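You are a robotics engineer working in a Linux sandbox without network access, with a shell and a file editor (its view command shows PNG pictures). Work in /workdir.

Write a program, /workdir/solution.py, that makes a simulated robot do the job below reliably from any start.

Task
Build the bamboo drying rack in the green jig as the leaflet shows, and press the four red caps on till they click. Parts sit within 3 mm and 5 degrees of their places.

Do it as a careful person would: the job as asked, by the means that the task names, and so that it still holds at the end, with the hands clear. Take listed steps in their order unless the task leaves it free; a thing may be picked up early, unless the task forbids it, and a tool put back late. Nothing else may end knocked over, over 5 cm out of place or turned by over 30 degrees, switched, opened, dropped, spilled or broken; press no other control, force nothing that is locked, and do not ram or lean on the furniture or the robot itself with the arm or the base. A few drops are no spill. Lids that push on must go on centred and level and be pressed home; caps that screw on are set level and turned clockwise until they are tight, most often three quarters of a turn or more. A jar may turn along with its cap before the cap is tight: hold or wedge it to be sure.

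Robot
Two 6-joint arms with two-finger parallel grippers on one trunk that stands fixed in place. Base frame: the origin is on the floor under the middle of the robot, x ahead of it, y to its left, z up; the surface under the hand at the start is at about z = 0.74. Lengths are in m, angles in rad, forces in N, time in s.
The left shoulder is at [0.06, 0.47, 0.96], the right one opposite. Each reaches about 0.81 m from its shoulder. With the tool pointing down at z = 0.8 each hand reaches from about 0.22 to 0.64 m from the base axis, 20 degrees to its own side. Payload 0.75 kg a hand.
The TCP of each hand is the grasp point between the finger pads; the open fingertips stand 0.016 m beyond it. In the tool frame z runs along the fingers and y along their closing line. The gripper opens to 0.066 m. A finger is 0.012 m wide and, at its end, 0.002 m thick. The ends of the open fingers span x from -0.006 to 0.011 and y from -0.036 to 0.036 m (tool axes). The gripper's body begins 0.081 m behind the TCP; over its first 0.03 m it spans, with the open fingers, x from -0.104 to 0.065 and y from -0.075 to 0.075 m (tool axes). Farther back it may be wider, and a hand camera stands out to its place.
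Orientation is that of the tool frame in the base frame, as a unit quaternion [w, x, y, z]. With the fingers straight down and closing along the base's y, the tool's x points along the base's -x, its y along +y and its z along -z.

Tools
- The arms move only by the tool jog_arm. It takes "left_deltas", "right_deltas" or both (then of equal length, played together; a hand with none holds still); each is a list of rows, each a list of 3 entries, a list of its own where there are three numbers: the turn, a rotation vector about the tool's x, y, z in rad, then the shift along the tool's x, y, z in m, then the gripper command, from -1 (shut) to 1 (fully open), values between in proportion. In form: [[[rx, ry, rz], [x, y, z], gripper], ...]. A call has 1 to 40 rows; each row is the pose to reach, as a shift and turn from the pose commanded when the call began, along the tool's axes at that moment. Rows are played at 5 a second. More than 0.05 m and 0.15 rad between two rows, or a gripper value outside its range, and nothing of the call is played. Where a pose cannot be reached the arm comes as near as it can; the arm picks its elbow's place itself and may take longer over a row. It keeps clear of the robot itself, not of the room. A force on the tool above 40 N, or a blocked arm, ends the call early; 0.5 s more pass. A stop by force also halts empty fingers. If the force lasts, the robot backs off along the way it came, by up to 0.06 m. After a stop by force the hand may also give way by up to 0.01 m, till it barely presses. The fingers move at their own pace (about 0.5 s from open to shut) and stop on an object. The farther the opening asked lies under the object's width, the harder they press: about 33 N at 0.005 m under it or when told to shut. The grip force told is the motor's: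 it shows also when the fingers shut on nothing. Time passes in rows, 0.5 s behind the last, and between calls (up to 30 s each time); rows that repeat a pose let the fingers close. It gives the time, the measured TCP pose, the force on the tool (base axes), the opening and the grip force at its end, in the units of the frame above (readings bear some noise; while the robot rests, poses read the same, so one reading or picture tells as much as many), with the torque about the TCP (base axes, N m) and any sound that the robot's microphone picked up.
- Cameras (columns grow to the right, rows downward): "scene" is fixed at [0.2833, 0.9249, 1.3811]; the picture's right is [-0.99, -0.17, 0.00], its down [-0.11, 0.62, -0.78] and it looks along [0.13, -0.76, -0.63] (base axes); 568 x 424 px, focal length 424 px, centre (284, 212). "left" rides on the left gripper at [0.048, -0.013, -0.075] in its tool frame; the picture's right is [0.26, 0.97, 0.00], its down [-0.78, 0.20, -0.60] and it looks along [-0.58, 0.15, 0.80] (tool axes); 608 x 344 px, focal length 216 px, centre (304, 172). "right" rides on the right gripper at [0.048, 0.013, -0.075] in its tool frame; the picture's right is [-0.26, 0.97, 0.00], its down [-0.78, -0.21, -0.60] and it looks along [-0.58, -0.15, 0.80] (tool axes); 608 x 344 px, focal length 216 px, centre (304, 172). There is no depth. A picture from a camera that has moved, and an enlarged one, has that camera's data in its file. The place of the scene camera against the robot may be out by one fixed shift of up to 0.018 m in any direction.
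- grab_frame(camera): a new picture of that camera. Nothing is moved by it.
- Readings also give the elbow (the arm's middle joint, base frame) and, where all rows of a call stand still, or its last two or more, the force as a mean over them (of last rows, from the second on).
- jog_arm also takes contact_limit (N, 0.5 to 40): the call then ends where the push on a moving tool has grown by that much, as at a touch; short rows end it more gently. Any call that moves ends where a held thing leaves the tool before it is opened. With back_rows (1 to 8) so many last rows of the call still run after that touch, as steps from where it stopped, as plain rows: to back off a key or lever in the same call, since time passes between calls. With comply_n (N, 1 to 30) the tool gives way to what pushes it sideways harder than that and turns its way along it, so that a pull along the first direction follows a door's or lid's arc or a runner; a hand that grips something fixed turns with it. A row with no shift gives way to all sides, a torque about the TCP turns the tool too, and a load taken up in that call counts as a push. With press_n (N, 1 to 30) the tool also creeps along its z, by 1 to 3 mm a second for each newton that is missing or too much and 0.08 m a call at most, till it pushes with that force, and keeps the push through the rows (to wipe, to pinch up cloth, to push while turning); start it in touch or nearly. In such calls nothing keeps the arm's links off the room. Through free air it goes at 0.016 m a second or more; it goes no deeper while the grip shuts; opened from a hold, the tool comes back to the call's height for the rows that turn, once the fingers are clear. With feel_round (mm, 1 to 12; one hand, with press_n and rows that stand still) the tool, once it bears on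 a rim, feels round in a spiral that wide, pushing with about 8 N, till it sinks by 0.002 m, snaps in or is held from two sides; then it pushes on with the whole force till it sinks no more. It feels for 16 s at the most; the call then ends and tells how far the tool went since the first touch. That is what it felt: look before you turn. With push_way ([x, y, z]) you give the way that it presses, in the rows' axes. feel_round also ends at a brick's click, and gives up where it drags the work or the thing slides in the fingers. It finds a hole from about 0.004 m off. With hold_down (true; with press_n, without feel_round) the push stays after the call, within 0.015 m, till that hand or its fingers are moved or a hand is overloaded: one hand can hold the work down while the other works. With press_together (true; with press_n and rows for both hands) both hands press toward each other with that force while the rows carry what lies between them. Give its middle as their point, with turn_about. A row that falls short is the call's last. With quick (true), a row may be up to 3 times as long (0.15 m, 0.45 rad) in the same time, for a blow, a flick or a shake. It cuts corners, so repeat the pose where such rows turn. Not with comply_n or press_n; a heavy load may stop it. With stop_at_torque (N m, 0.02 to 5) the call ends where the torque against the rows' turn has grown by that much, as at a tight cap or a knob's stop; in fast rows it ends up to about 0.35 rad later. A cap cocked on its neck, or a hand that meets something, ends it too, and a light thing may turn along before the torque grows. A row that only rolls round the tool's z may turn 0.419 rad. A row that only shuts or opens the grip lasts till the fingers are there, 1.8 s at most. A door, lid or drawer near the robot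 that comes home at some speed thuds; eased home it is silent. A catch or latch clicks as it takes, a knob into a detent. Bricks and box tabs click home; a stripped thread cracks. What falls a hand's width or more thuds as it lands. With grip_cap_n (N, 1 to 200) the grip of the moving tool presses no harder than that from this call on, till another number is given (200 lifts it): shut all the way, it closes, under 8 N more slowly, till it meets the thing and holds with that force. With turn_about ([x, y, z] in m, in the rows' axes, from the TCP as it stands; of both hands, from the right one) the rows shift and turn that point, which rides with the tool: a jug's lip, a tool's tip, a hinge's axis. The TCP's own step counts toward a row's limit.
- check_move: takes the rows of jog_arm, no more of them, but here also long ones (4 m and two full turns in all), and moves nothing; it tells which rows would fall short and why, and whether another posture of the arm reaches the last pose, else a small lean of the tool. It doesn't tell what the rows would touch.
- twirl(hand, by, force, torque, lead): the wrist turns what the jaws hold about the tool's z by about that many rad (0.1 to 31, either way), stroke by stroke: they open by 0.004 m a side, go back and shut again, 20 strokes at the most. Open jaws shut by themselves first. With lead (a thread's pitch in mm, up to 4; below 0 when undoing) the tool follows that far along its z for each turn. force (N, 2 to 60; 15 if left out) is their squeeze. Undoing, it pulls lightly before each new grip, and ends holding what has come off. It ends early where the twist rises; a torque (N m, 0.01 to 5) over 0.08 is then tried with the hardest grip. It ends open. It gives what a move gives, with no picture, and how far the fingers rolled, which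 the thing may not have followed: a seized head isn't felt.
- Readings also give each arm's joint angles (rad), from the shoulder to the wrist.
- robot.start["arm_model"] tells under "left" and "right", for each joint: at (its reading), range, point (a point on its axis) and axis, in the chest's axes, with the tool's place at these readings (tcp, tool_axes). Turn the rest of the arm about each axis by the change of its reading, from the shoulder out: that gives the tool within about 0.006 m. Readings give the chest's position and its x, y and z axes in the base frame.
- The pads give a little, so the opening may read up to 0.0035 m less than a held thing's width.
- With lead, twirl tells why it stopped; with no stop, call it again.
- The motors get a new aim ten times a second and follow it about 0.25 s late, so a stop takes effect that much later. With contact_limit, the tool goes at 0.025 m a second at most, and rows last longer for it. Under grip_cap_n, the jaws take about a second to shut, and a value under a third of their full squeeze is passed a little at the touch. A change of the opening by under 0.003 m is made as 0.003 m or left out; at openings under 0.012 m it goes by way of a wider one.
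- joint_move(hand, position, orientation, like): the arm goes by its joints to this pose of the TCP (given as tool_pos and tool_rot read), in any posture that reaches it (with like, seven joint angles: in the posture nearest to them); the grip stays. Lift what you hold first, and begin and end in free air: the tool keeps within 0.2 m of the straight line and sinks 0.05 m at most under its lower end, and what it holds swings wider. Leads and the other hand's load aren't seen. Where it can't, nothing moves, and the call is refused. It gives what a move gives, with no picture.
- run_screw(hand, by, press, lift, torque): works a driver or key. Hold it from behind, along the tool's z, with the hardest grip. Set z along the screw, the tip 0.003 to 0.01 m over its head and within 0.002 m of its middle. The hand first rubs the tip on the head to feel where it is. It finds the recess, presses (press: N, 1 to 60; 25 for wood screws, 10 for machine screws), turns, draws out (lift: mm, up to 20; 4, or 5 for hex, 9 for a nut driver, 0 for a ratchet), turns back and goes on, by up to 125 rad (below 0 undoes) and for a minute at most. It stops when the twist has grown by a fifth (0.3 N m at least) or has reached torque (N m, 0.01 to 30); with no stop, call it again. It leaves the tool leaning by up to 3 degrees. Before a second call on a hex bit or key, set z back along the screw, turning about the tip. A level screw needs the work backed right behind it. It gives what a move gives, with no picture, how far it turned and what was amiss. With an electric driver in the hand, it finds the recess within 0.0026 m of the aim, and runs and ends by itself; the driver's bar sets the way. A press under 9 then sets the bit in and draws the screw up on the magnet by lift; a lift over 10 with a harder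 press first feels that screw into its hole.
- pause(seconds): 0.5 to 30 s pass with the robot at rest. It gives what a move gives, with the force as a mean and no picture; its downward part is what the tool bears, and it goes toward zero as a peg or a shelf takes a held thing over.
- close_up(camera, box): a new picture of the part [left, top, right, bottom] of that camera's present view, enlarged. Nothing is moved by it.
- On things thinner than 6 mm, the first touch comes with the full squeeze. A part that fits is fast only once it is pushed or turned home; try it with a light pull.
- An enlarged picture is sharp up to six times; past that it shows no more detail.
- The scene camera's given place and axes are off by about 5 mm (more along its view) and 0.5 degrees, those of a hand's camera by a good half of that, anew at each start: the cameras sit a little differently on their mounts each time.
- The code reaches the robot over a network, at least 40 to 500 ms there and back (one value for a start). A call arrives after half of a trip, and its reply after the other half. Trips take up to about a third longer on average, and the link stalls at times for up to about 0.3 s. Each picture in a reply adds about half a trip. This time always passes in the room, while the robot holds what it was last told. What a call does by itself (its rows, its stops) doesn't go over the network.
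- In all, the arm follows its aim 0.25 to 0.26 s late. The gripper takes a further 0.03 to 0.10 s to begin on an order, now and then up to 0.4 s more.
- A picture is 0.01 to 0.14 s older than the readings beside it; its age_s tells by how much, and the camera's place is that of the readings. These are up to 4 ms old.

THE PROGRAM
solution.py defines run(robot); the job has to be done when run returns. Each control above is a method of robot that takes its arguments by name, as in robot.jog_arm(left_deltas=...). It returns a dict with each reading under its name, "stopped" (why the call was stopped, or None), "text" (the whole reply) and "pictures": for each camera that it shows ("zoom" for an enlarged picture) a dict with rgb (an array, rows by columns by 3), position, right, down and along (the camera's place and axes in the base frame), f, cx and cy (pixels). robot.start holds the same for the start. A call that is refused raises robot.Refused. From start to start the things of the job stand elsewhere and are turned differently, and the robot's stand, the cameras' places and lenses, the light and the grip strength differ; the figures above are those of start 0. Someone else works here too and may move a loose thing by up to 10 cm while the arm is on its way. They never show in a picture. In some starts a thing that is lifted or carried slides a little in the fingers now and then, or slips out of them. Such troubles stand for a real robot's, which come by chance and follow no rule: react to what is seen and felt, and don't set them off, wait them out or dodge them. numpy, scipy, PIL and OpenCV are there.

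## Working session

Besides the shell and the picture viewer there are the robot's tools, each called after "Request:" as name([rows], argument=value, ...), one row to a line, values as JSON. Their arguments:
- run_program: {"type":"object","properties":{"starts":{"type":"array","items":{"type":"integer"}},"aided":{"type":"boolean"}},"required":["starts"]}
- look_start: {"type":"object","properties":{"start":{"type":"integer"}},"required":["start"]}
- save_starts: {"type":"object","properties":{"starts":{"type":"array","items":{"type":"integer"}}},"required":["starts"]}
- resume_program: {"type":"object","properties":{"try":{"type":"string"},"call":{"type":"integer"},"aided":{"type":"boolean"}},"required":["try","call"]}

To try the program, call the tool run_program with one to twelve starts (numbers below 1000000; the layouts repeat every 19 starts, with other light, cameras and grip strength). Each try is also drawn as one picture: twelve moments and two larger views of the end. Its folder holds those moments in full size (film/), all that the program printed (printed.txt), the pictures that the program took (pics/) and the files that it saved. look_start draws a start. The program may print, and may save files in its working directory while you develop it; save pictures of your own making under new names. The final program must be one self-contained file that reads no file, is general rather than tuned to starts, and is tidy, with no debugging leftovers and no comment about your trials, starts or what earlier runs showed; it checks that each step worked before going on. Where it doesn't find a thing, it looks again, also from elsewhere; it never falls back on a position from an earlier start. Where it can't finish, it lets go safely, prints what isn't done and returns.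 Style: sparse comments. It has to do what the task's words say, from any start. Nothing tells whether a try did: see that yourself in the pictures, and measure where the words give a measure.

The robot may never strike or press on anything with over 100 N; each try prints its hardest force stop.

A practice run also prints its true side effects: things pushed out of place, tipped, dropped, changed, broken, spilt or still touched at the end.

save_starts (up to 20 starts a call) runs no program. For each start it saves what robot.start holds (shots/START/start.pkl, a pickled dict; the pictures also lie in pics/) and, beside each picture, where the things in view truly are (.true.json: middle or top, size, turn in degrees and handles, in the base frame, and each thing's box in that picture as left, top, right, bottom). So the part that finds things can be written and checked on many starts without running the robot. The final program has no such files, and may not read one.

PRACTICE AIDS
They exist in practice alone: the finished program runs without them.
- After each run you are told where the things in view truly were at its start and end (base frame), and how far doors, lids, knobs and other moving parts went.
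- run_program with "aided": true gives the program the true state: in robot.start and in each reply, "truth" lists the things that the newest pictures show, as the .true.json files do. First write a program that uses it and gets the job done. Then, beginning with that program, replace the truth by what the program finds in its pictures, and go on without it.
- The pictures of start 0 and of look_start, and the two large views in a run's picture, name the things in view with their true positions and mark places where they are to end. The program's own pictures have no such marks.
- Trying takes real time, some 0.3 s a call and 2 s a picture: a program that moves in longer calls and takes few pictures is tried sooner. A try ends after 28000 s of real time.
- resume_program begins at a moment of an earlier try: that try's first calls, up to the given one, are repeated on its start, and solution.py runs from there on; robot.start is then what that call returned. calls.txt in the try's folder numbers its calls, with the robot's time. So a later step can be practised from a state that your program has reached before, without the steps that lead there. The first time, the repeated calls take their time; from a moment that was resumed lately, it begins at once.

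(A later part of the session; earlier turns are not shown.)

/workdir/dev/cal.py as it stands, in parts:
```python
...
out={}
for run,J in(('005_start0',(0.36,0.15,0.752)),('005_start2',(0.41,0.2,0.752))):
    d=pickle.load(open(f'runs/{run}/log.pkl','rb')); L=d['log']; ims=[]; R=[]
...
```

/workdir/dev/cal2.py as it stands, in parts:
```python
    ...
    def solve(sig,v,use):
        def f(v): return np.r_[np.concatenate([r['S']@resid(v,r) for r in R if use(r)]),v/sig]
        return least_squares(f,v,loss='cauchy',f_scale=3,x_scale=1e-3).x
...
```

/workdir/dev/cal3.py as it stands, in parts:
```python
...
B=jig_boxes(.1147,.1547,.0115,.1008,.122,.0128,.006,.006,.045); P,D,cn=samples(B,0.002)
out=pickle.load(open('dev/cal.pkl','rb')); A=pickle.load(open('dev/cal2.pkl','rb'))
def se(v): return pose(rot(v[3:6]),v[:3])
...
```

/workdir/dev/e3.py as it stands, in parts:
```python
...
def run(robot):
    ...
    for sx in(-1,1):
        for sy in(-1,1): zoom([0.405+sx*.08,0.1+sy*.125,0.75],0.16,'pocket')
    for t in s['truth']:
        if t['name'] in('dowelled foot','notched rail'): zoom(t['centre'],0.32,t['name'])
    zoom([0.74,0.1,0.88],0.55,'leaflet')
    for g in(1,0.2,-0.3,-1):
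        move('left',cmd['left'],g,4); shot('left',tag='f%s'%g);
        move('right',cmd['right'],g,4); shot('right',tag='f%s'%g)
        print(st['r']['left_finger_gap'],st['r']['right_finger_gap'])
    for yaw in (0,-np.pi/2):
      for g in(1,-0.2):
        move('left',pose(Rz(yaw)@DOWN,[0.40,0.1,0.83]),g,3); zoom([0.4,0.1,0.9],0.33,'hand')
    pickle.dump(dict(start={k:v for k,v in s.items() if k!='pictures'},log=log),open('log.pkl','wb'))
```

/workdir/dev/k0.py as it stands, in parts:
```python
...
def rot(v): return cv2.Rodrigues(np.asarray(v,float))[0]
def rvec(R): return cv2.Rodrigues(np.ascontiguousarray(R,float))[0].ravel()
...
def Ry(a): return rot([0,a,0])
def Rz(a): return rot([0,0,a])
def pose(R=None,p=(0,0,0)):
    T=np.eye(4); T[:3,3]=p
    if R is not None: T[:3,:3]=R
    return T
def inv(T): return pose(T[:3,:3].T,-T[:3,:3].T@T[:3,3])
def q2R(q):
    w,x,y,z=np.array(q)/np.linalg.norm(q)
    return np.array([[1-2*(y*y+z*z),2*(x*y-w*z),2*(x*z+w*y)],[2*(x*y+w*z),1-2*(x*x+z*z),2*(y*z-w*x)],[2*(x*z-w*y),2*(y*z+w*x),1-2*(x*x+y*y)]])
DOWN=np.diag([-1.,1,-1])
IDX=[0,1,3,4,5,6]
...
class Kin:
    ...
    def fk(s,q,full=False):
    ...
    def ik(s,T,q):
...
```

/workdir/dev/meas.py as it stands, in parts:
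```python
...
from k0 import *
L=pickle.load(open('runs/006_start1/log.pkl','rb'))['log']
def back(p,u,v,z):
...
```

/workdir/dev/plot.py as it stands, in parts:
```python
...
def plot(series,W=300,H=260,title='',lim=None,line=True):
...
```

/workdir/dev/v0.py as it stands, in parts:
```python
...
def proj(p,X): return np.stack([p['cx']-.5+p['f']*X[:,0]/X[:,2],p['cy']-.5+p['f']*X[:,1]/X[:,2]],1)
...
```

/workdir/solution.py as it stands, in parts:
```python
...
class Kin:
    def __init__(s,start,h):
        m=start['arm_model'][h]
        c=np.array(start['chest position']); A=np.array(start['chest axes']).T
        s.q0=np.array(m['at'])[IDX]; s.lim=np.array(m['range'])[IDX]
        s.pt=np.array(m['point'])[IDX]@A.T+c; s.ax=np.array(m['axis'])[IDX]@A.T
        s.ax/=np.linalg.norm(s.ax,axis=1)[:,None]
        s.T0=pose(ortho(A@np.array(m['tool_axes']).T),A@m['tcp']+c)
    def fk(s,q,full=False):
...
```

View /workdir/pics/a.png

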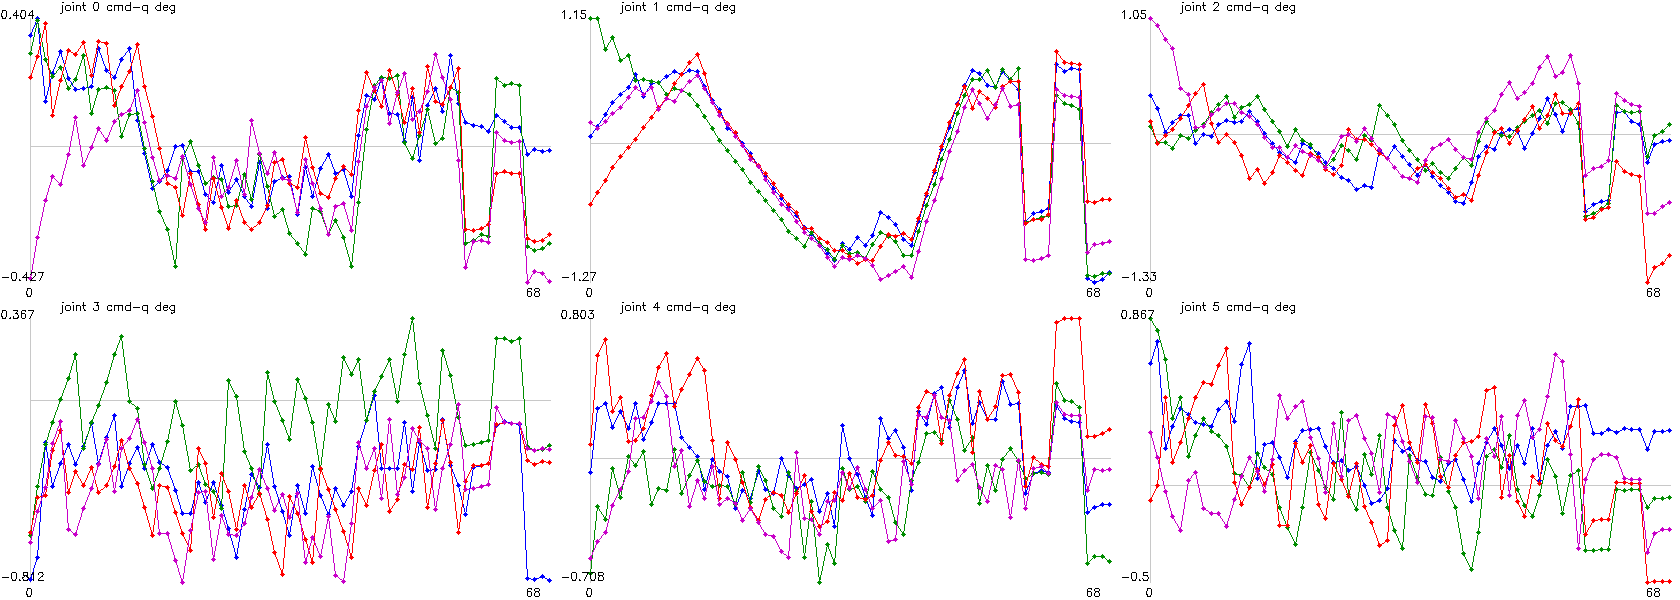

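```bash
cd /workdir; cat > dev/fr2.py <<'E'
import pickle,sys,glob; sys.path.insert(0,'/workdir/dev')
from k0 import *; from plot import *
d=pickle.load(open('runs/007_start5/log.pkl','rb')); h='left'
K=Kin(d['start'],h); A=[];Q=[];Q2=[];Tq=[]
for a,qc,r in d['log']:
    q1=np.array(r[h+'_joint angles'])[IDX]; T=pose(q2R(r[h+'_tool_rot']),r[h+'_tool_pos']); q,_=K.ik(T,q1); J=K.fk(q,True)[1]
    A.append(a);Q.append(np.degrees(q-d['q0'][h]));Q2.append(np.degrees(q1-d['q0'][h])); Tq.append(J.T@np.r_[r[h+'_wrist_force'],r[h+'_wrist_torque']])
Q=np.array(Q);Q2=np.array(Q2);Tq=np.array(Tq);x=np.arange(len(A))
cv2.imwrite('pics/a.png',np.vstack([np.hstack([plot([(x,A),(x,Q[:,j]),(x,Q2[:,j]),(x,-Tq[:,j]*[1,1,1,5,5,5][j])],600,400,'joint %d cmd(b) q(g) qread(r) -torque(m)'%j) for j in r]) for r in((0,1,2),(3,4,5))]))
E
python dev/fr2.py
```

```text
(no output)
```

View /workdir/pics/a.png

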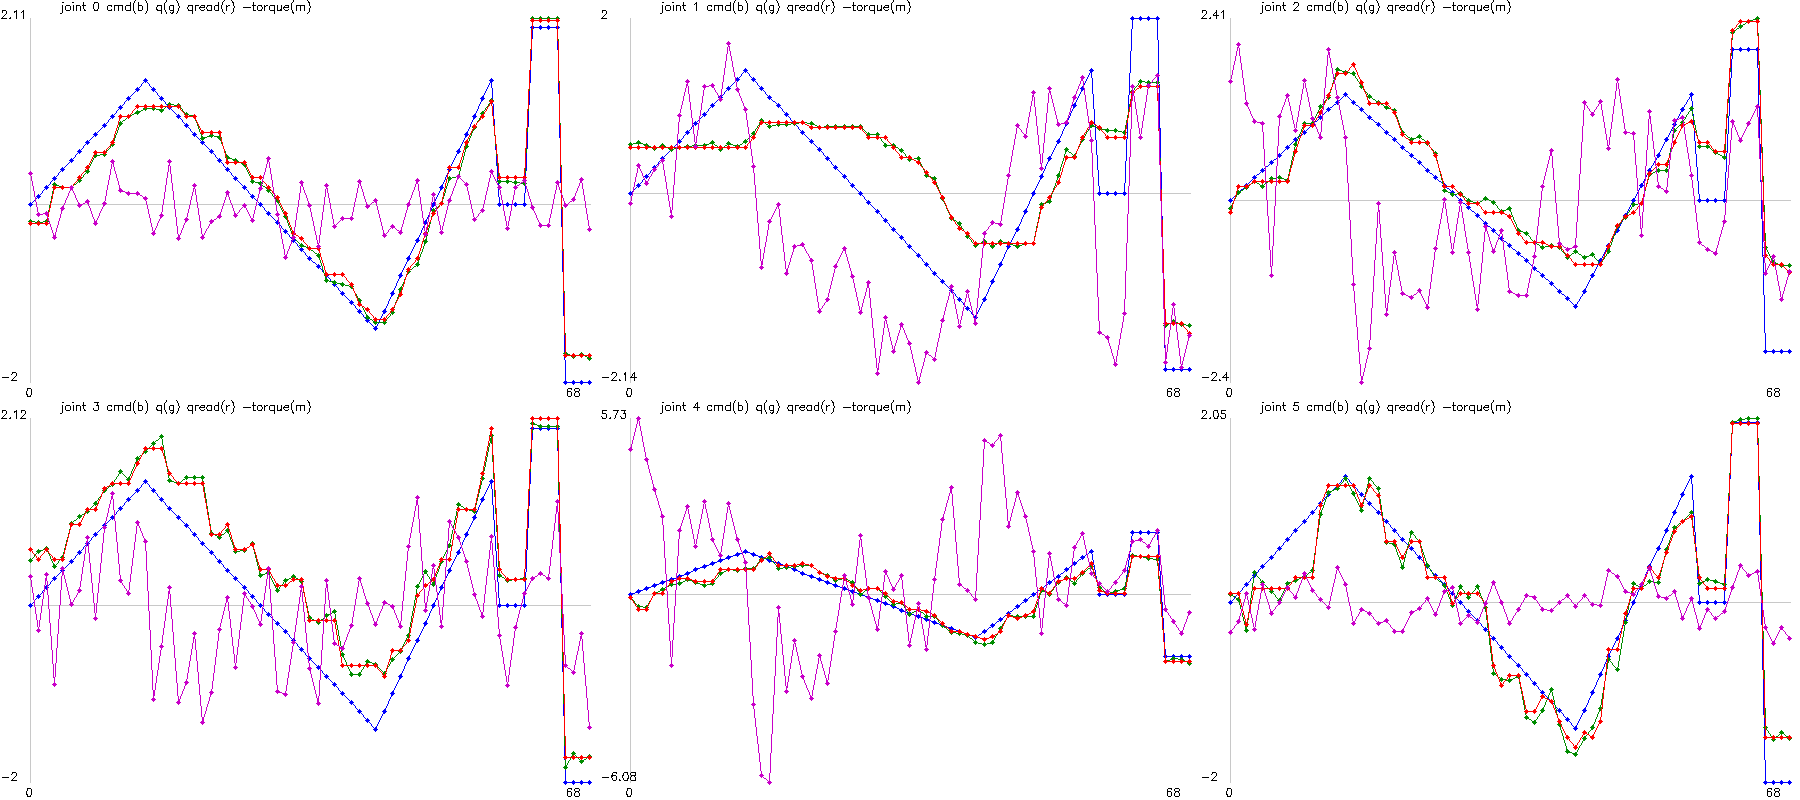

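```bash
cd /workdir; cat > dev/e5.py <<'E'
import pickle
def run(robot):
    s=robot.start; log=[]; h='left'
    K=Kin(s,h); st={'c':pose(q2R(s[h+'_tool_rot']),s[h+'_tool_pos'])}
    def go(T,hold=0,tag=None,n=1):
        D=inv(st['c'])@T; rv=rvec(D[:3,:3]); d=D[:3,3]
        n=int(max(n,np.ceil(np.linalg.norm(d)/0.035),np.ceil(np.linalg.norm(rv)/0.13)))
        rows=[[(rv*i/n).tolist(),(d*i/n).tolist(),1] for i in range(1,n+1)]
        st['c']=T
        r=robot.jog_arm(left_deltas=rows+[rows[-1]]*hold)
        if tag: log.append((tag,T,{k:v for k,v in r.items() if k not in('pictures','text')}))
    T0=pose(Rz(-.3)@Ry(-.2)@DOWN,[0.42,0.17,0.86]); q0=K.ik(T0,K.q0)[0]
    go(T0,3)
    tri=list(range(12))+list(range(12,-12,-1))+list(range(-12,1))
    for j,stp in((5,.1),(0,.05),(4,.1)):
        for a in tri: go(K.fk(q0+np.eye(6)[j]*np.radians(a*stp)),0,'j%d'%j)
    for a in tri: go(pose(None,[0.0005*a,0,0])@T0,0,'x')
    for i in range(15):
        go(pose(None,[0,0,0.02])@T0); go(T0,0,'rep1')
    for i in range(15):
        go(pose(None,[0,0,0.02])@T0); go(T0,2,'rep8',8)
    pickle.dump(dict(start={k:v for k,v in s.items() if k!='pictures'},log=log,q0=q0),open('log.pkl','wb'))
E
cat dev/k0.py dev/e5.py > solution.py
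cat > dev/fr3.py <<'E'
import pickle,sys,glob; sys.path.insert(0,'/workdir/dev')
from k0 import *; from plot import *
d=pickle.load(open(sorted(glob.glob('runs/*/log.pkl'))[-1],'rb')); h='left'
K=Kin(d['start'],h); ims=[]
for tag in dict.fromkeys(l[0] for l in d['log']):
    Q=[];C=[]
    for t,Tc,r in d['log']:
        if t!=tag: continue
        q1=np.array(r[h+'_joint angles'])[IDX]; T=pose(q2R(r[h+'_tool_rot']),r[h+'_tool_pos']); q,_=K.ik(T,q1)
        Q.append(np.degrees((q+q1)/2-d['q0']));C.append(np.degrees(K.ik(Tc,q)[0]-d['q0']))
    Q=np.array(Q);C=np.array(C);x=np.arange(len(Q))
    ims.append(np.hstack([plot([(x,C[:,j]),(x,Q[:,j])],300,170,tag+' joint %d'%j,lim=(0,len(x),-1.3,1.3)) for j in range(6)]))
cv2.imwrite('pics/a.png',np.vstack(ims))
E
```

```text
(no output)
```

Request:
run_program(starts=[5])

```text
start 5: the program ran to its end; ended at 257 s after 257 calls; force stops 0; side effects: none; picture: runs/008_start5/film.png
truly, at the start (base frame, m): dowelled foot middle [0.589, 0.156, 0.767], turned -17.0 degrees; notched rail middle [0.444, 0.327, 0.748], turned 0.0 degrees; green cover strip middle [0.43, 0.439, 0.756], turned 2.0 degrees; dowelled foot middle [0.578, -0.11, 0.767], turned -10.0 degrees; notched rail middle [0.447, 0.371, 0.748], turned 0.0 degrees; green cover strip middle [0.402, 0.495, 0.756], turned 4.0 degrees; bamboo slat middle [0.423, -0.1, 0.756], turned 1.0 degrees; bamboo slat middle [0.403, -0.153, 0.756], turned 1.0 degrees; bamboo slat middle [0.404, -0.212, 0.756], turned 0.0 degrees; bamboo slat middle [0.414, -0.269, 0.756], turned 0.0 degrees; bamboo slat middle [0.435, -0.338, 0.753], turned 15.0 degrees; dowel cap middle [0.645, -0.111, 0.749], turned 174.0 degrees; dowel cap middle [0.392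, -0.05, 0.749], turned 160.0 degrees; dowel cap middle [0.659, 0.112, 0.749], turned 101.0 degrees; dowel cap middle [0.62, -0.29, 0.749], turned -46.0 degrees; red cracker pack middle [0.36, -0.425, 0.75], turned -2.0 degrees
truly, at the end (base frame, m): dowelled foot middle [0.589, 0.156, 0.767], turned -17.0 degrees; notched rail middle [0.444, 0.327, 0.748], turned 0.0 degrees; green cover strip middle [0.43, 0.439, 0.756], turned 2.0 degrees; dowelled foot middle [0.578, -0.11, 0.767], turned -10.0 degrees; notched rail middle [0.447, 0.371, 0.748], turned 0.0 degrees; green cover strip middle [0.402, 0.495, 0.756], turned 4.0 degrees; bamboo slat middle [0.423, -0.1, 0.756], turned 1.0 degrees; bamboo slat middle [0.403, -0.153, 0.756], turned 1.0 degrees; bamboo slat middle [0.404, -0.212, 0.756], turned 0.0 degrees; bamboo slat middle [0.414, -0.269, 0.756], turned 0.0 degrees; bamboo slat middle [0.435, -0.338, 0.753], turned 15.0 degrees; dowel cap middle [0.645, -0.111, 0.749], turned 174.0 degrees; dowel cap middle [0.392, -0.05, 0.749], turned 160.0 degrees; dowel cap middle [0.659, 0.112, 0.749], turned 101.0 degrees; dowel cap middle [0.62, -0.29, 0.749], turned -46.0 degrees; rack leaflet middle [0.826, 0.064, 0.873], turned -90.0 degrees
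```

```bash
cd /workdir; python dev/fr3.py
```

```text
(no output)
```

View /workdir/pics/a.png

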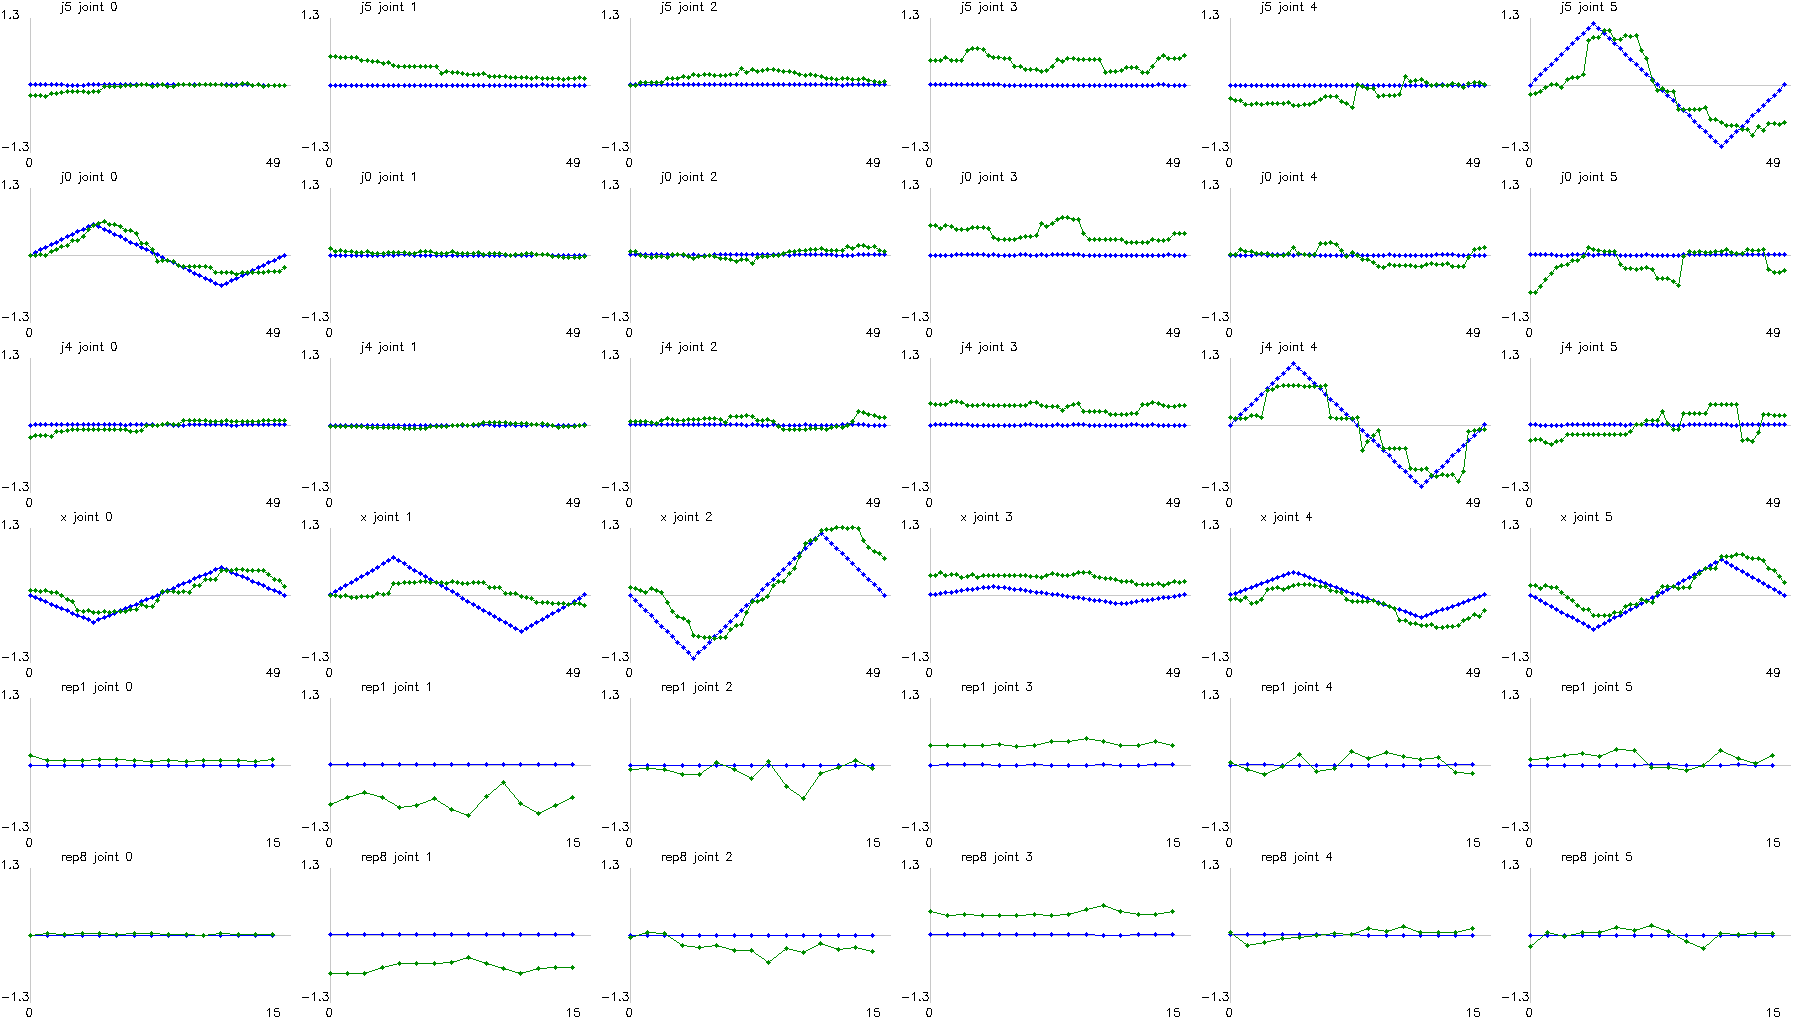

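```bash
cd /workdir; cat > dev/e6.py <<'E'
import pickle
def run(robot):
    s=robot.start; log=[]; h='left'
    K=Kin(s,h); st={'c':pose(q2R(s[h+'_tool_rot']),s[h+'_tool_pos'])}
    def go(T,hold=0,n=1):
        D=inv(st['c'])@T; rv=rvec(D[:3,:3]); d=D[:3,3]
        n=int(max(n,np.ceil(np.linalg.norm(d)/0.035),np.ceil(np.linalg.norm(rv)/0.13)))
        if np.linalg.norm(rv)<1e-5: rv=rv*0
        rows=[[(rv*i/n).tolist(),(d*i/n).tolist(),1] for i in range(1,n+1)]
        st['c']=T
        r=robot.jog_arm(left_deltas=rows+[rows[-1]]*hold)
        q=np.array(r[h+'_joint angles'])[IDX]; T=pose(q2R(r[h+'_tool_rot']),r[h+'_tool_pos'])
        F,J,_,_=K.fk(q,True); e=np.r_[T[:3,3]-F[:3,3],rvec(T[:3,:3]@F[:3,:3].T)]; w=1/np.r_[[6e-5]*3,[7e-4]*3]**2
        return K.fk(q+np.linalg.solve(J.T@(J*w[:,None])+np.eye(6)/8e-4**2,J.T@(w*e)))
    poses=[pose(Ry(-.0)@DOWN,[0.40,0.22,0.85]),pose(Rz(-1.57)@DOWN,[0.48,0.1,0.85]),pose(Ry(-.4)@DOWN,[0.40,0.0,0.85]),pose(Rz(-1.57)@DOWN,[0.33,0.3,0.85])]
    for mode,g,dz,thr in (('A',1.0,.0015,.004),('B',0.6,.0015,.004),('C',1.0,.0,.004),('D',0.7,.0015,.0),('E',0.6,.004,.004)):
      for T0 in poses:
        go(pose(None,[0,0,0.06])@T0); T=pose(None,[0,0,0.025])@T0; M=go(T); E=[]
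        for it in range(12):
            e=M[:3,3]-T[:3,3]; er=rvec(M[:3,:3]@T[:3,:3].T); E.append(np.r_[e*1e3,np.degrees(er)])
            c=st['c'].copy(); c[:2,3]-=g*e[:2]; c[2,3]-=dz; T[2,3]-=dz
            if abs(er[2])>thr or np.abs(er[:2]).max()>2*thr or it==0: c[:3,:3]=rot(-g*er)@c[:3,:3]
            M=go(c)
        E=np.array(E); log.append((mode,E))
      A=np.array([l[1] for l in log if l[0]==mode])
      print(mode,'rms xy',np.sqrt((A[:,:,:2]**2).mean((0,2))).round(2),'\n  yaw',np.sqrt((A[:,:,5]**2).mean(0)).round(2),'\n  tilt',np.sqrt((A[:,:,3:5]**2).mean((0,2))).round(2),'z',A[:,-1,2].round(1))
E
cat dev/k0.py dev/e6.py > solution.py
```

```text
(no output)
```

Request:
run_program(starts=[5])

```text
start 5: the program ran to its end; ended at 296 s after 280 calls; force stops 0; side effects: none; picture: runs/009_start5/film.png
truly, at the start (base frame, m): dowelled foot middle [0.589, 0.156, 0.767], turned -17.0 degrees; notched rail middle [0.444, 0.327, 0.748], turned 0.0 degrees; green cover strip middle [0.43, 0.439, 0.756], turned 2.0 degrees; dowelled foot middle [0.578, -0.11, 0.767], turned -10.0 degrees; notched rail middle [0.447, 0.371, 0.748], turned 0.0 degrees; green cover strip middle [0.402, 0.495, 0.756], turned 4.0 degrees; bamboo slat middle [0.423, -0.1, 0.756], turned 1.0 degrees; bamboo slat middle [0.403, -0.153, 0.756], turned 1.0 degrees; bamboo slat middle [0.404, -0.212, 0.756], turned 0.0 degrees; bamboo slat middle [0.414, -0.269, 0.756], turned 0.0 degrees; bamboo slat middle [0.435, -0.338, 0.753], turned 15.0 degrees; dowel cap middle [0.645, -0.111, 0.749], turned 174.0 degrees; dowel cap middle [0.392, -0.05, 0.749], turned 160.0 degrees; dowel cap middle [0.659, 0.112, 0.749], turned 101.0 degrees; dowel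 cap middle [0.62, -0.29, 0.749], turned -46.0 degrees; red cracker pack middle [0.36, -0.425, 0.75], turned -2.0 degrees
truly, at the end (base frame, m): dowelled foot middle [0.589, 0.156, 0.767], turned -17.0 degrees; notched rail middle [0.444, 0.327, 0.748], turned 0.0 degrees; green cover strip middle [0.43, 0.439, 0.756], turned 2.0 degrees; dowelled foot middle [0.578, -0.11, 0.767], turned -10.0 degrees; notched rail middle [0.447, 0.371, 0.748], turned 0.0 degrees; green cover strip middle [0.402, 0.495, 0.756], turned 4.0 degrees; bamboo slat middle [0.423, -0.1, 0.756], turned 1.0 degrees; bamboo slat middle [0.403, -0.153, 0.756], turned 1.0 degrees; bamboo slat middle [0.404, -0.212, 0.756], turned 0.0 degrees; bamboo slat middle [0.414, -0.269, 0.756], turned 0.0 degrees; bamboo slat middle [0.435, -0.338, 0.753], turned 15.0 degrees; dowel cap middle [0.645, -0.111, 0.749], turned 174.0 degrees; dowel cap middle [0.392, -0.05, 0.749], turned 160.0 degrees; dowel cap middle [0.659, 0.112, 0.749], turned 101.0 degrees; dowel cap middle [0.62, -0.29, 0.749], turned -46.0 degrees; red cracker pack middle [0.36, -0.425, 0.75], turned -2.0 degrees
A rms xy [2.37 1.42 0.79 0.72 1.24 0.91 0.74 0.46 0.6  0.75 0.88 0.66] 
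  yaw [0.07 0.16 0.17 0.2  0.12 0.04 0.07 0.07 0.13 0.12 0.12 0.11] 
  tilt [0.59 0.26 0.24 0.23 0.13 0.25 0.22 0.09 0.14 0.19 0.21 0.22] z [6.7 0.  7.5 9.4]
B rms xy [1.59 0.87 0.7  0.64 0.66 0.68 0.79 0.8  0.48 0.46 0.43 0.64] 
  yaw [0.16 0.15 0.08 0.1  0.12 0.14 0.15 0.19 0.1  0.1  0.1  0.1 ] 
  tilt [0.56 0.33 0.21 0.23 0.23 0.2  0.22 0.26 0.21 0.2  0.23 0.22] z [12.1 11.8 17.  16.9]
C rms xy [1.51 0.78 1.14 1.45 0.83 1.3  1.28 0.6  0.72 0.91 0.61 0.52] 
  yaw [0.24 0.13 0.14 0.15 0.15 0.21 0.14 0.12 0.16 0.11 0.09 0.08] 
  tilt [0.51 0.36 0.33 0.47 0.27 0.2  0.22 0.23 0.25 0.23 0.16 0.19] z [12.1  9.1  1.1 12.3]
D rms xy [0.89 1.37 1.09 0.73 1.03 1.31 1.41 0.8  0.88 0.73 0.8  0.95] 
  yaw [0.22 0.19 0.12 0.18 0.2  0.13 0.13 0.26 0.18 0.18 0.14 0.1 ] 
  tilt [0.55 0.21 0.28 0.19 0.14 0.16 0.21 0.11 0.23 0.15 0.15 0.23] z [18.8 18.  21.5 22.6]
E rms xy [2.14 1.13 0.65 0.52 0.61 0.79 0.65 0.51 0.7  0.75 0.61 0.45] 
  yaw [0.19 0.17 0.12 0.13 0.13 0.11 0.18 0.19 0.1  0.08 0.11 0.11] 
  tilt [0.53 0.41 0.23 0.16 0.2  0.18 0.2  0.19 0.19 0.21 0.23 0.2 ] z [27.7 32.4 38.5 38.6]
```

```bash
cd /workdir
mkdir -p dev/src; cat > dev/src/a_geom.py <<'E'
"""Builds the bamboo drying rack: feet, rails, slats, cover strips, caps."""
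from functools import lru_cache

import cv2
import numpy as np
from numpy.linalg import norm
from scipy.optimize import least_squares

MM = 1e-3
DEG = np.pi / 180
DOWN = np.diag([-1.0, 1.0, -1.0])
HANDS = ("left", "right")


class Trouble(Exception):
    """A step could not be done."""


# ---------------------------------------------------------------- geometry

def rot(v):
    return cv2.Rodrigues(np.asarray(v, float))[0]


def rotvec(R):
    s = np.array([R[2, 1] - R[1, 2], R[0, 2] - R[2, 0], R[1, 0] - R[0, 1]]) / 2
    angle = np.arctan2(norm(s), (np.trace(R) - 1) / 2)
    if angle > 3:
        return cv2.Rodrigues(np.ascontiguousarray(R))[0].ravel()
    return s / np.sinc(angle / np.pi)


def rx(a):
    return rot([a, 0, 0])


def ry(a):
    return rot([0, a, 0])


def rz(a):
    return rot([0, 0, a])


def pose(R=None, p=(0, 0, 0)):
    T = np.eye(4)
    T[:3, 3] = p
    if R is not None:
        T[:3, :3] = R
    return T


def shift(x=0.0, y=0.0, z=0.0):
    return pose(None, (x, y, z))


def twist(v):
    return pose(rot(v[3:]), v[:3])


def untwist(T):
    return np.r_[T[:3, 3], rotvec(T[:3, :3])]


def inv(T):
    return pose(T[:3, :3].T, -T[:3, :3].T @ T[:3, 3])


def apply(T, P):
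    return np.asarray(P) @ T[:3, :3].T + T[:3, 3]


def square(R):
    u, _, v = np.linalg.svd(R)
    return u @ v


def quat_matrix(q):
    v = np.array(q[1:], float)
    return rot(v / max(norm(v), 1e-12) * 2 * np.arctan2(norm(v), q[0]))


def heading(T):
    return np.arctan2(T[1, 0], T[0, 0])


def wrap(a):
    return (a + np.pi) % (2 * np.pi) - np.pi


def unit(v):
    return v / (norm(v, axis=-1, keepdims=True) + 1e-12)

E
cat > dev/src/b_arm.py <<'E'

# ---------------------------------------------------------------- arms

JOINTS = [0, 1, 3, 4, 5, 6]
OPEN = 0.066
# Joint offsets, sag per joint torque, camera mount: expected value and spread.
CAL_MEAN = np.r_[np.zeros(6), np.array([0.02, 0.02, 0.1, 0.15]) * DEG, np.zeros(6)]
CAL_SPREAD = np.r_[np.array([0.7, 0.7, 0.7, 2, 2.5, 5]) * DEG, np.array([0.04, 0.04, 0.2, 0.2]) * DEG,
                   [3 * MM] * 3, [0.35 * DEG] * 3]


class Arm:
    """One arm. Poses are true ones: the readings, corrected by the calibration."""

    def __init__(self, robot, hand):
        start = robot.start
        model = start["arm_model"][hand]
        chest = pose(np.array(start["chest axes"]).T, start["chest position"])
        self.robot, self.hand = robot, hand
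        self.side = 1 if hand == "left" else -1
        self.q0 = np.array(model["at"])[JOINTS]
        self.limits = np.array(model["range"])[JOINTS]
        self.points = apply(chest, np.array(model["point"])[JOINTS])
        self.axes = unit(np.array(model["axis"])[JOINTS] @ chest[:3, :3].T)
        self.tool0 = pose(square(chest[:3, :3] @ np.array(model["tool_axes"]).T), apply(chest, model["tcp"]))
        self.shoulder = self.points[1]
        self.wrist = apply(inv(self.tool0), self.points[4])
        self.span = norm(self.points[2] - self.points[1]) + norm(self.points[4] - self.points[2])
        self.mount = inv(self.tool0) @ camera_pose(start["pictures"][hand])
        self.cal = CAL_MEAN.copy()
        self.opening = OPEN
        self.heard = ""
        self.read(start)
        self.command = self.fk(self.q)

    def chain(self, q):
        T, points, axes = np.eye(4), [], []
        for point, axis, angle in zip(self.points, self.axes, q - self.q0):
            points.append(T[:3, :3] @ point + T[:3, 3])
            axes.append(T[:3, :3] @ axis)
            R = rot(axis * angle)
            T = T @ pose(R, point - R @ point)
        return T @ self.tool0, np.array(points), np.array(axes)

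    def fk(self, q):
        return self.chain(q)[0]

    def linearise(self, q, goal):
        T, points, axes = self.chain(q)
        J = np.vstack([np.cross(axes, T[:3, 3] - points).T, axes.T])
        return J, np.r_[goal[:3, 3] - T[:3, 3], rotvec(goal[:3, :3] @ T[:3, :3].T)]

    def solve(self, goal, q):
        for _ in range(30):
            J, e = self.linearise(q, goal)
            if np.abs(e).max() < 1e-6:
                break
            step = np.linalg.solve(J.T @ J + 1e-6 * np.eye(6), J.T @ e)
            q = q + step * min(1, 0.4 / np.abs(step).max())
        return q, np.abs(e).max() < 1e-4

    def stretch(self, T):
        return norm(apply(T, self.wrist) - self.shoulder)

    def posture(self, T):
        """Joint angles with the elbow up and the wrist bent down, or None."""
        if not 0.2 < self.stretch(T) < self.span - 0.008:
            return None
        w, w0 = apply(T, self.wrist) - self.shoulder, self.points[4] - self.shoulder
        swing = wrap(np.arctan2(w[1], w[0]) - np.arctan2(w0[1], w0[0]))
        q = self.q0.copy()
        q[0] += swing * self.axes[0, 2]
        q[5] = wrap(q[5] + (heading(T) - heading(self.tool0) - swing) * np.sign(self.axes[5, 2]))
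        q, found = self.solve(T, q)
        q[5] = wrap(q[5])
        inside = (q > self.limits[:, 0] + 0.12).all() and (q < self.limits[:, 1] - 0.12).all()
        return q if found and inside and q[4] > 0.3 and abs(q[3]) < 1.45 and q[2] > 0.3 else None

    def load(self, q):
        """Rough gravity torque on the four joints that sag."""
        T, points, axes = self.chain(q)
        torque = np.zeros(6)
        for at, weight, last in (((points[1] + points[2]) / 2, 7.8, 2), ((points[2] + points[4]) / 2, 6.9, 3),
                                 ((points[4] + T[:3, 3]) / 2, 8.8, 6)):
            torque[:last] += (axes * np.cross(at - points, [0, 0, -weight])).sum(1)[:last]
        return torque[1:5]

    def bend(self, load, cal):
        return cal[:6] + np.r_[0, cal[6:10] * load, 0]

    def true_tool(self, q):
        return self.fk(q + self.bend(self.load(q), self.cal))

    def lens(self, cal=None):
        return self.mount @ twist((self.cal if cal is None else cal)[10:])

    @property
    def tool(self):
        return self.true_tool(self.q)

    def read(self, reply):
        h = self.hand
        q = np.array(reply[h + "_joint angles"])[JOINTS]
        J, e = self.linearise(q, pose(quat_matrix(reply[h + "_tool_rot"]), reply[h + "_tool_pos"]))
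        w = np.repeat([1e-4, 7e-4], 3) ** -2
        self.q = q + np.linalg.solve(J.T @ (J * w[:, None]) + np.eye(6) / 8e-4 ** 2, J.T @ (w * e))
        self.gap = reply[h + "_finger_gap"]
        self.force = np.array(reply[h + "_wrist_force"])
        self.heard += " ".join(line for line in reply["text"].splitlines() if line.startswith(("sound", "heard")))

    def play(self, path, **options):
        """Plays motor poses as rows; returns why the robot stopped early, if it did."""
        for i in range(0, len(path), 40):
            grip = float(np.clip(2 * self.opening / OPEN - 1, -1, 1))
            steps = [untwist(inv(self.command) @ T).round(7) for T in path[i:i + 40]]
            rows = [[s[3:].tolist(), s[:3].tolist(), grip] for s in steps]
            reply = self.robot.jog_arm(**{self.hand + "_deltas": rows}, **options)
            self.read(reply)
            trace("jog", self, reply)
            if reply["stopped"]:
                self.command = self.fk(self.q)
                return reply["stopped"]
            self.command = self.command @ twist(steps[-1])
        return None

    def motor_pose(self, T):
        q = self.posture(T)
        if q is None:
            raise Trouble("a pose is out of reach")
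        q = q - self.bend(self.load(q), self.cal)
        return self.fk(q), q

    def route(self, goals, pace):
        """Rows through the goals, swinging round the shoulder and keeping the tilt."""
        path, A, qa = [], self.command, self.q
        for goal in goals:
            B, qb = self.motor_pose(goal)
            a, b = A[:3, 3] - self.shoulder, B[:3, 3] - self.shoulder
            swing = wrap(np.arctan2(b[1], b[0]) - np.arctan2(a[1], a[0]))
            spin = (qb - qa)[[0, 5]] @ np.sign(self.axes[[0, 5], 2])
            spin += wrap(heading(B) - heading(A) - spin)
            rest = rotvec(rz(-spin) @ B[:3, :3] @ A[:3, :3].T)
            straight = rz(-swing) @ b - a
            length = norm(straight) + abs(swing) * max(norm(a), norm(b))
            n = int(np.ceil(max(length / pace, (abs(spin) + norm(rest)) / min(0.12, 5 * pace), 1e-3)))
            for t in np.arange(1, n + 1) / n:
                path.append(pose(rz(t * spin) @ rot(t * rest) @ A[:3, :3],
                                 self.shoulder + rz(t * swing) @ (a + t * straight)))
            A, qa = B, qb
        return path

    def move(self, *goals, pace=0.03):
        path = self.route(goals, pace)
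        return self.play(path + path[-1:])

    def nudge(self, step, turn=(0, 0, 0), rows=1):
        A = self.command
        return self.play([pose(rot(np.multiply(turn, t)) @ A[:3, :3], A[:3, 3] + np.multiply(step, t))
                          for t in np.arange(1, rows + 1) / rows])

    def set_fingers(self, opening, **options):
        self.opening = opening
        return self.play([self.command] * 3, **options)

    def picture(self, box=None):
        if box is None:
            reply = self.robot.grab_frame(camera=self.hand)
        else:
            reply = self.robot.close_up(camera=self.hand, box=[int(v) for v in box])
        return View(next(iter(reply["pictures"].values())), self)

E
```

```text
(no output)
```

```bash
cd /workdir; cat > dev/fing.py <<'E'
import pickle,sys; sys.path.insert(0,'/workdir/dev')
from v0 import *
# left camera of start 0 (mount known from the calibration), fingers open
d=pickle.load(open('runs/005_start0/log.pkl','rb')); R,v,Ec=pickle.load(open('dev/cal2.pkl','rb'))['005_start0']
mx=np.median([l['pic']['rgb'] for l in d['log'][1:]],0).astype('u1')
L=pickle.load(open('runs/006_start1/log.pkl','rb'))['log']
ims=[(mx,.066,Ec@pose(None,[-.0003,.001,-.0024]))]+[(l['pic']['rgb'],g,Ec) for l,g in zip([l for l in L if l['tag'][:1]=='f' and l['h']=='left'],(.066,.04,.023,0)) if g!=.066]
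H=np.array([[sx*x,y,z] for sx in(-1,1) for x,y,z in [(6,0,16),(6,2,16),(17,0,-50),(13,26,-30),(17,30,-40),(20,0,-58),(20,32,-66)]])*1e-3
out=[]
for im,g,E in ims:
    im=cv2.resize(np.clip(255*(im/255.)**.6,0,255).astype('u1'),None,fx=1.5,fy=1.5)
    for s in(-1,1):
        P=H*[1,s,1]+[0,s*g/2,0]; X=(P-E[:3,3])@E[:3,:3]
        uv=proj(dict(cx=304,cy=172,f=216.3),X)*1.5
        cv2.polylines(im,[cv2.convexHull(uv.astype('i4'))],True,(255,255,0))
        for k,u in enumerate(uv): cv2.putText(im,str(k),tuple(u.astype(int)),0,.4,(0,255,255)); cv2.circle(im,tuple(u.astype(int)),2,(255,0,0),-1)
    out.append(im)
cv2.imwrite('pics/a.png',np.vstack([np.hstack(out[:2]),np.hstack(out[2:])])[...,::-1])
E
python dev/fing.py
```

```text
(no output)
```

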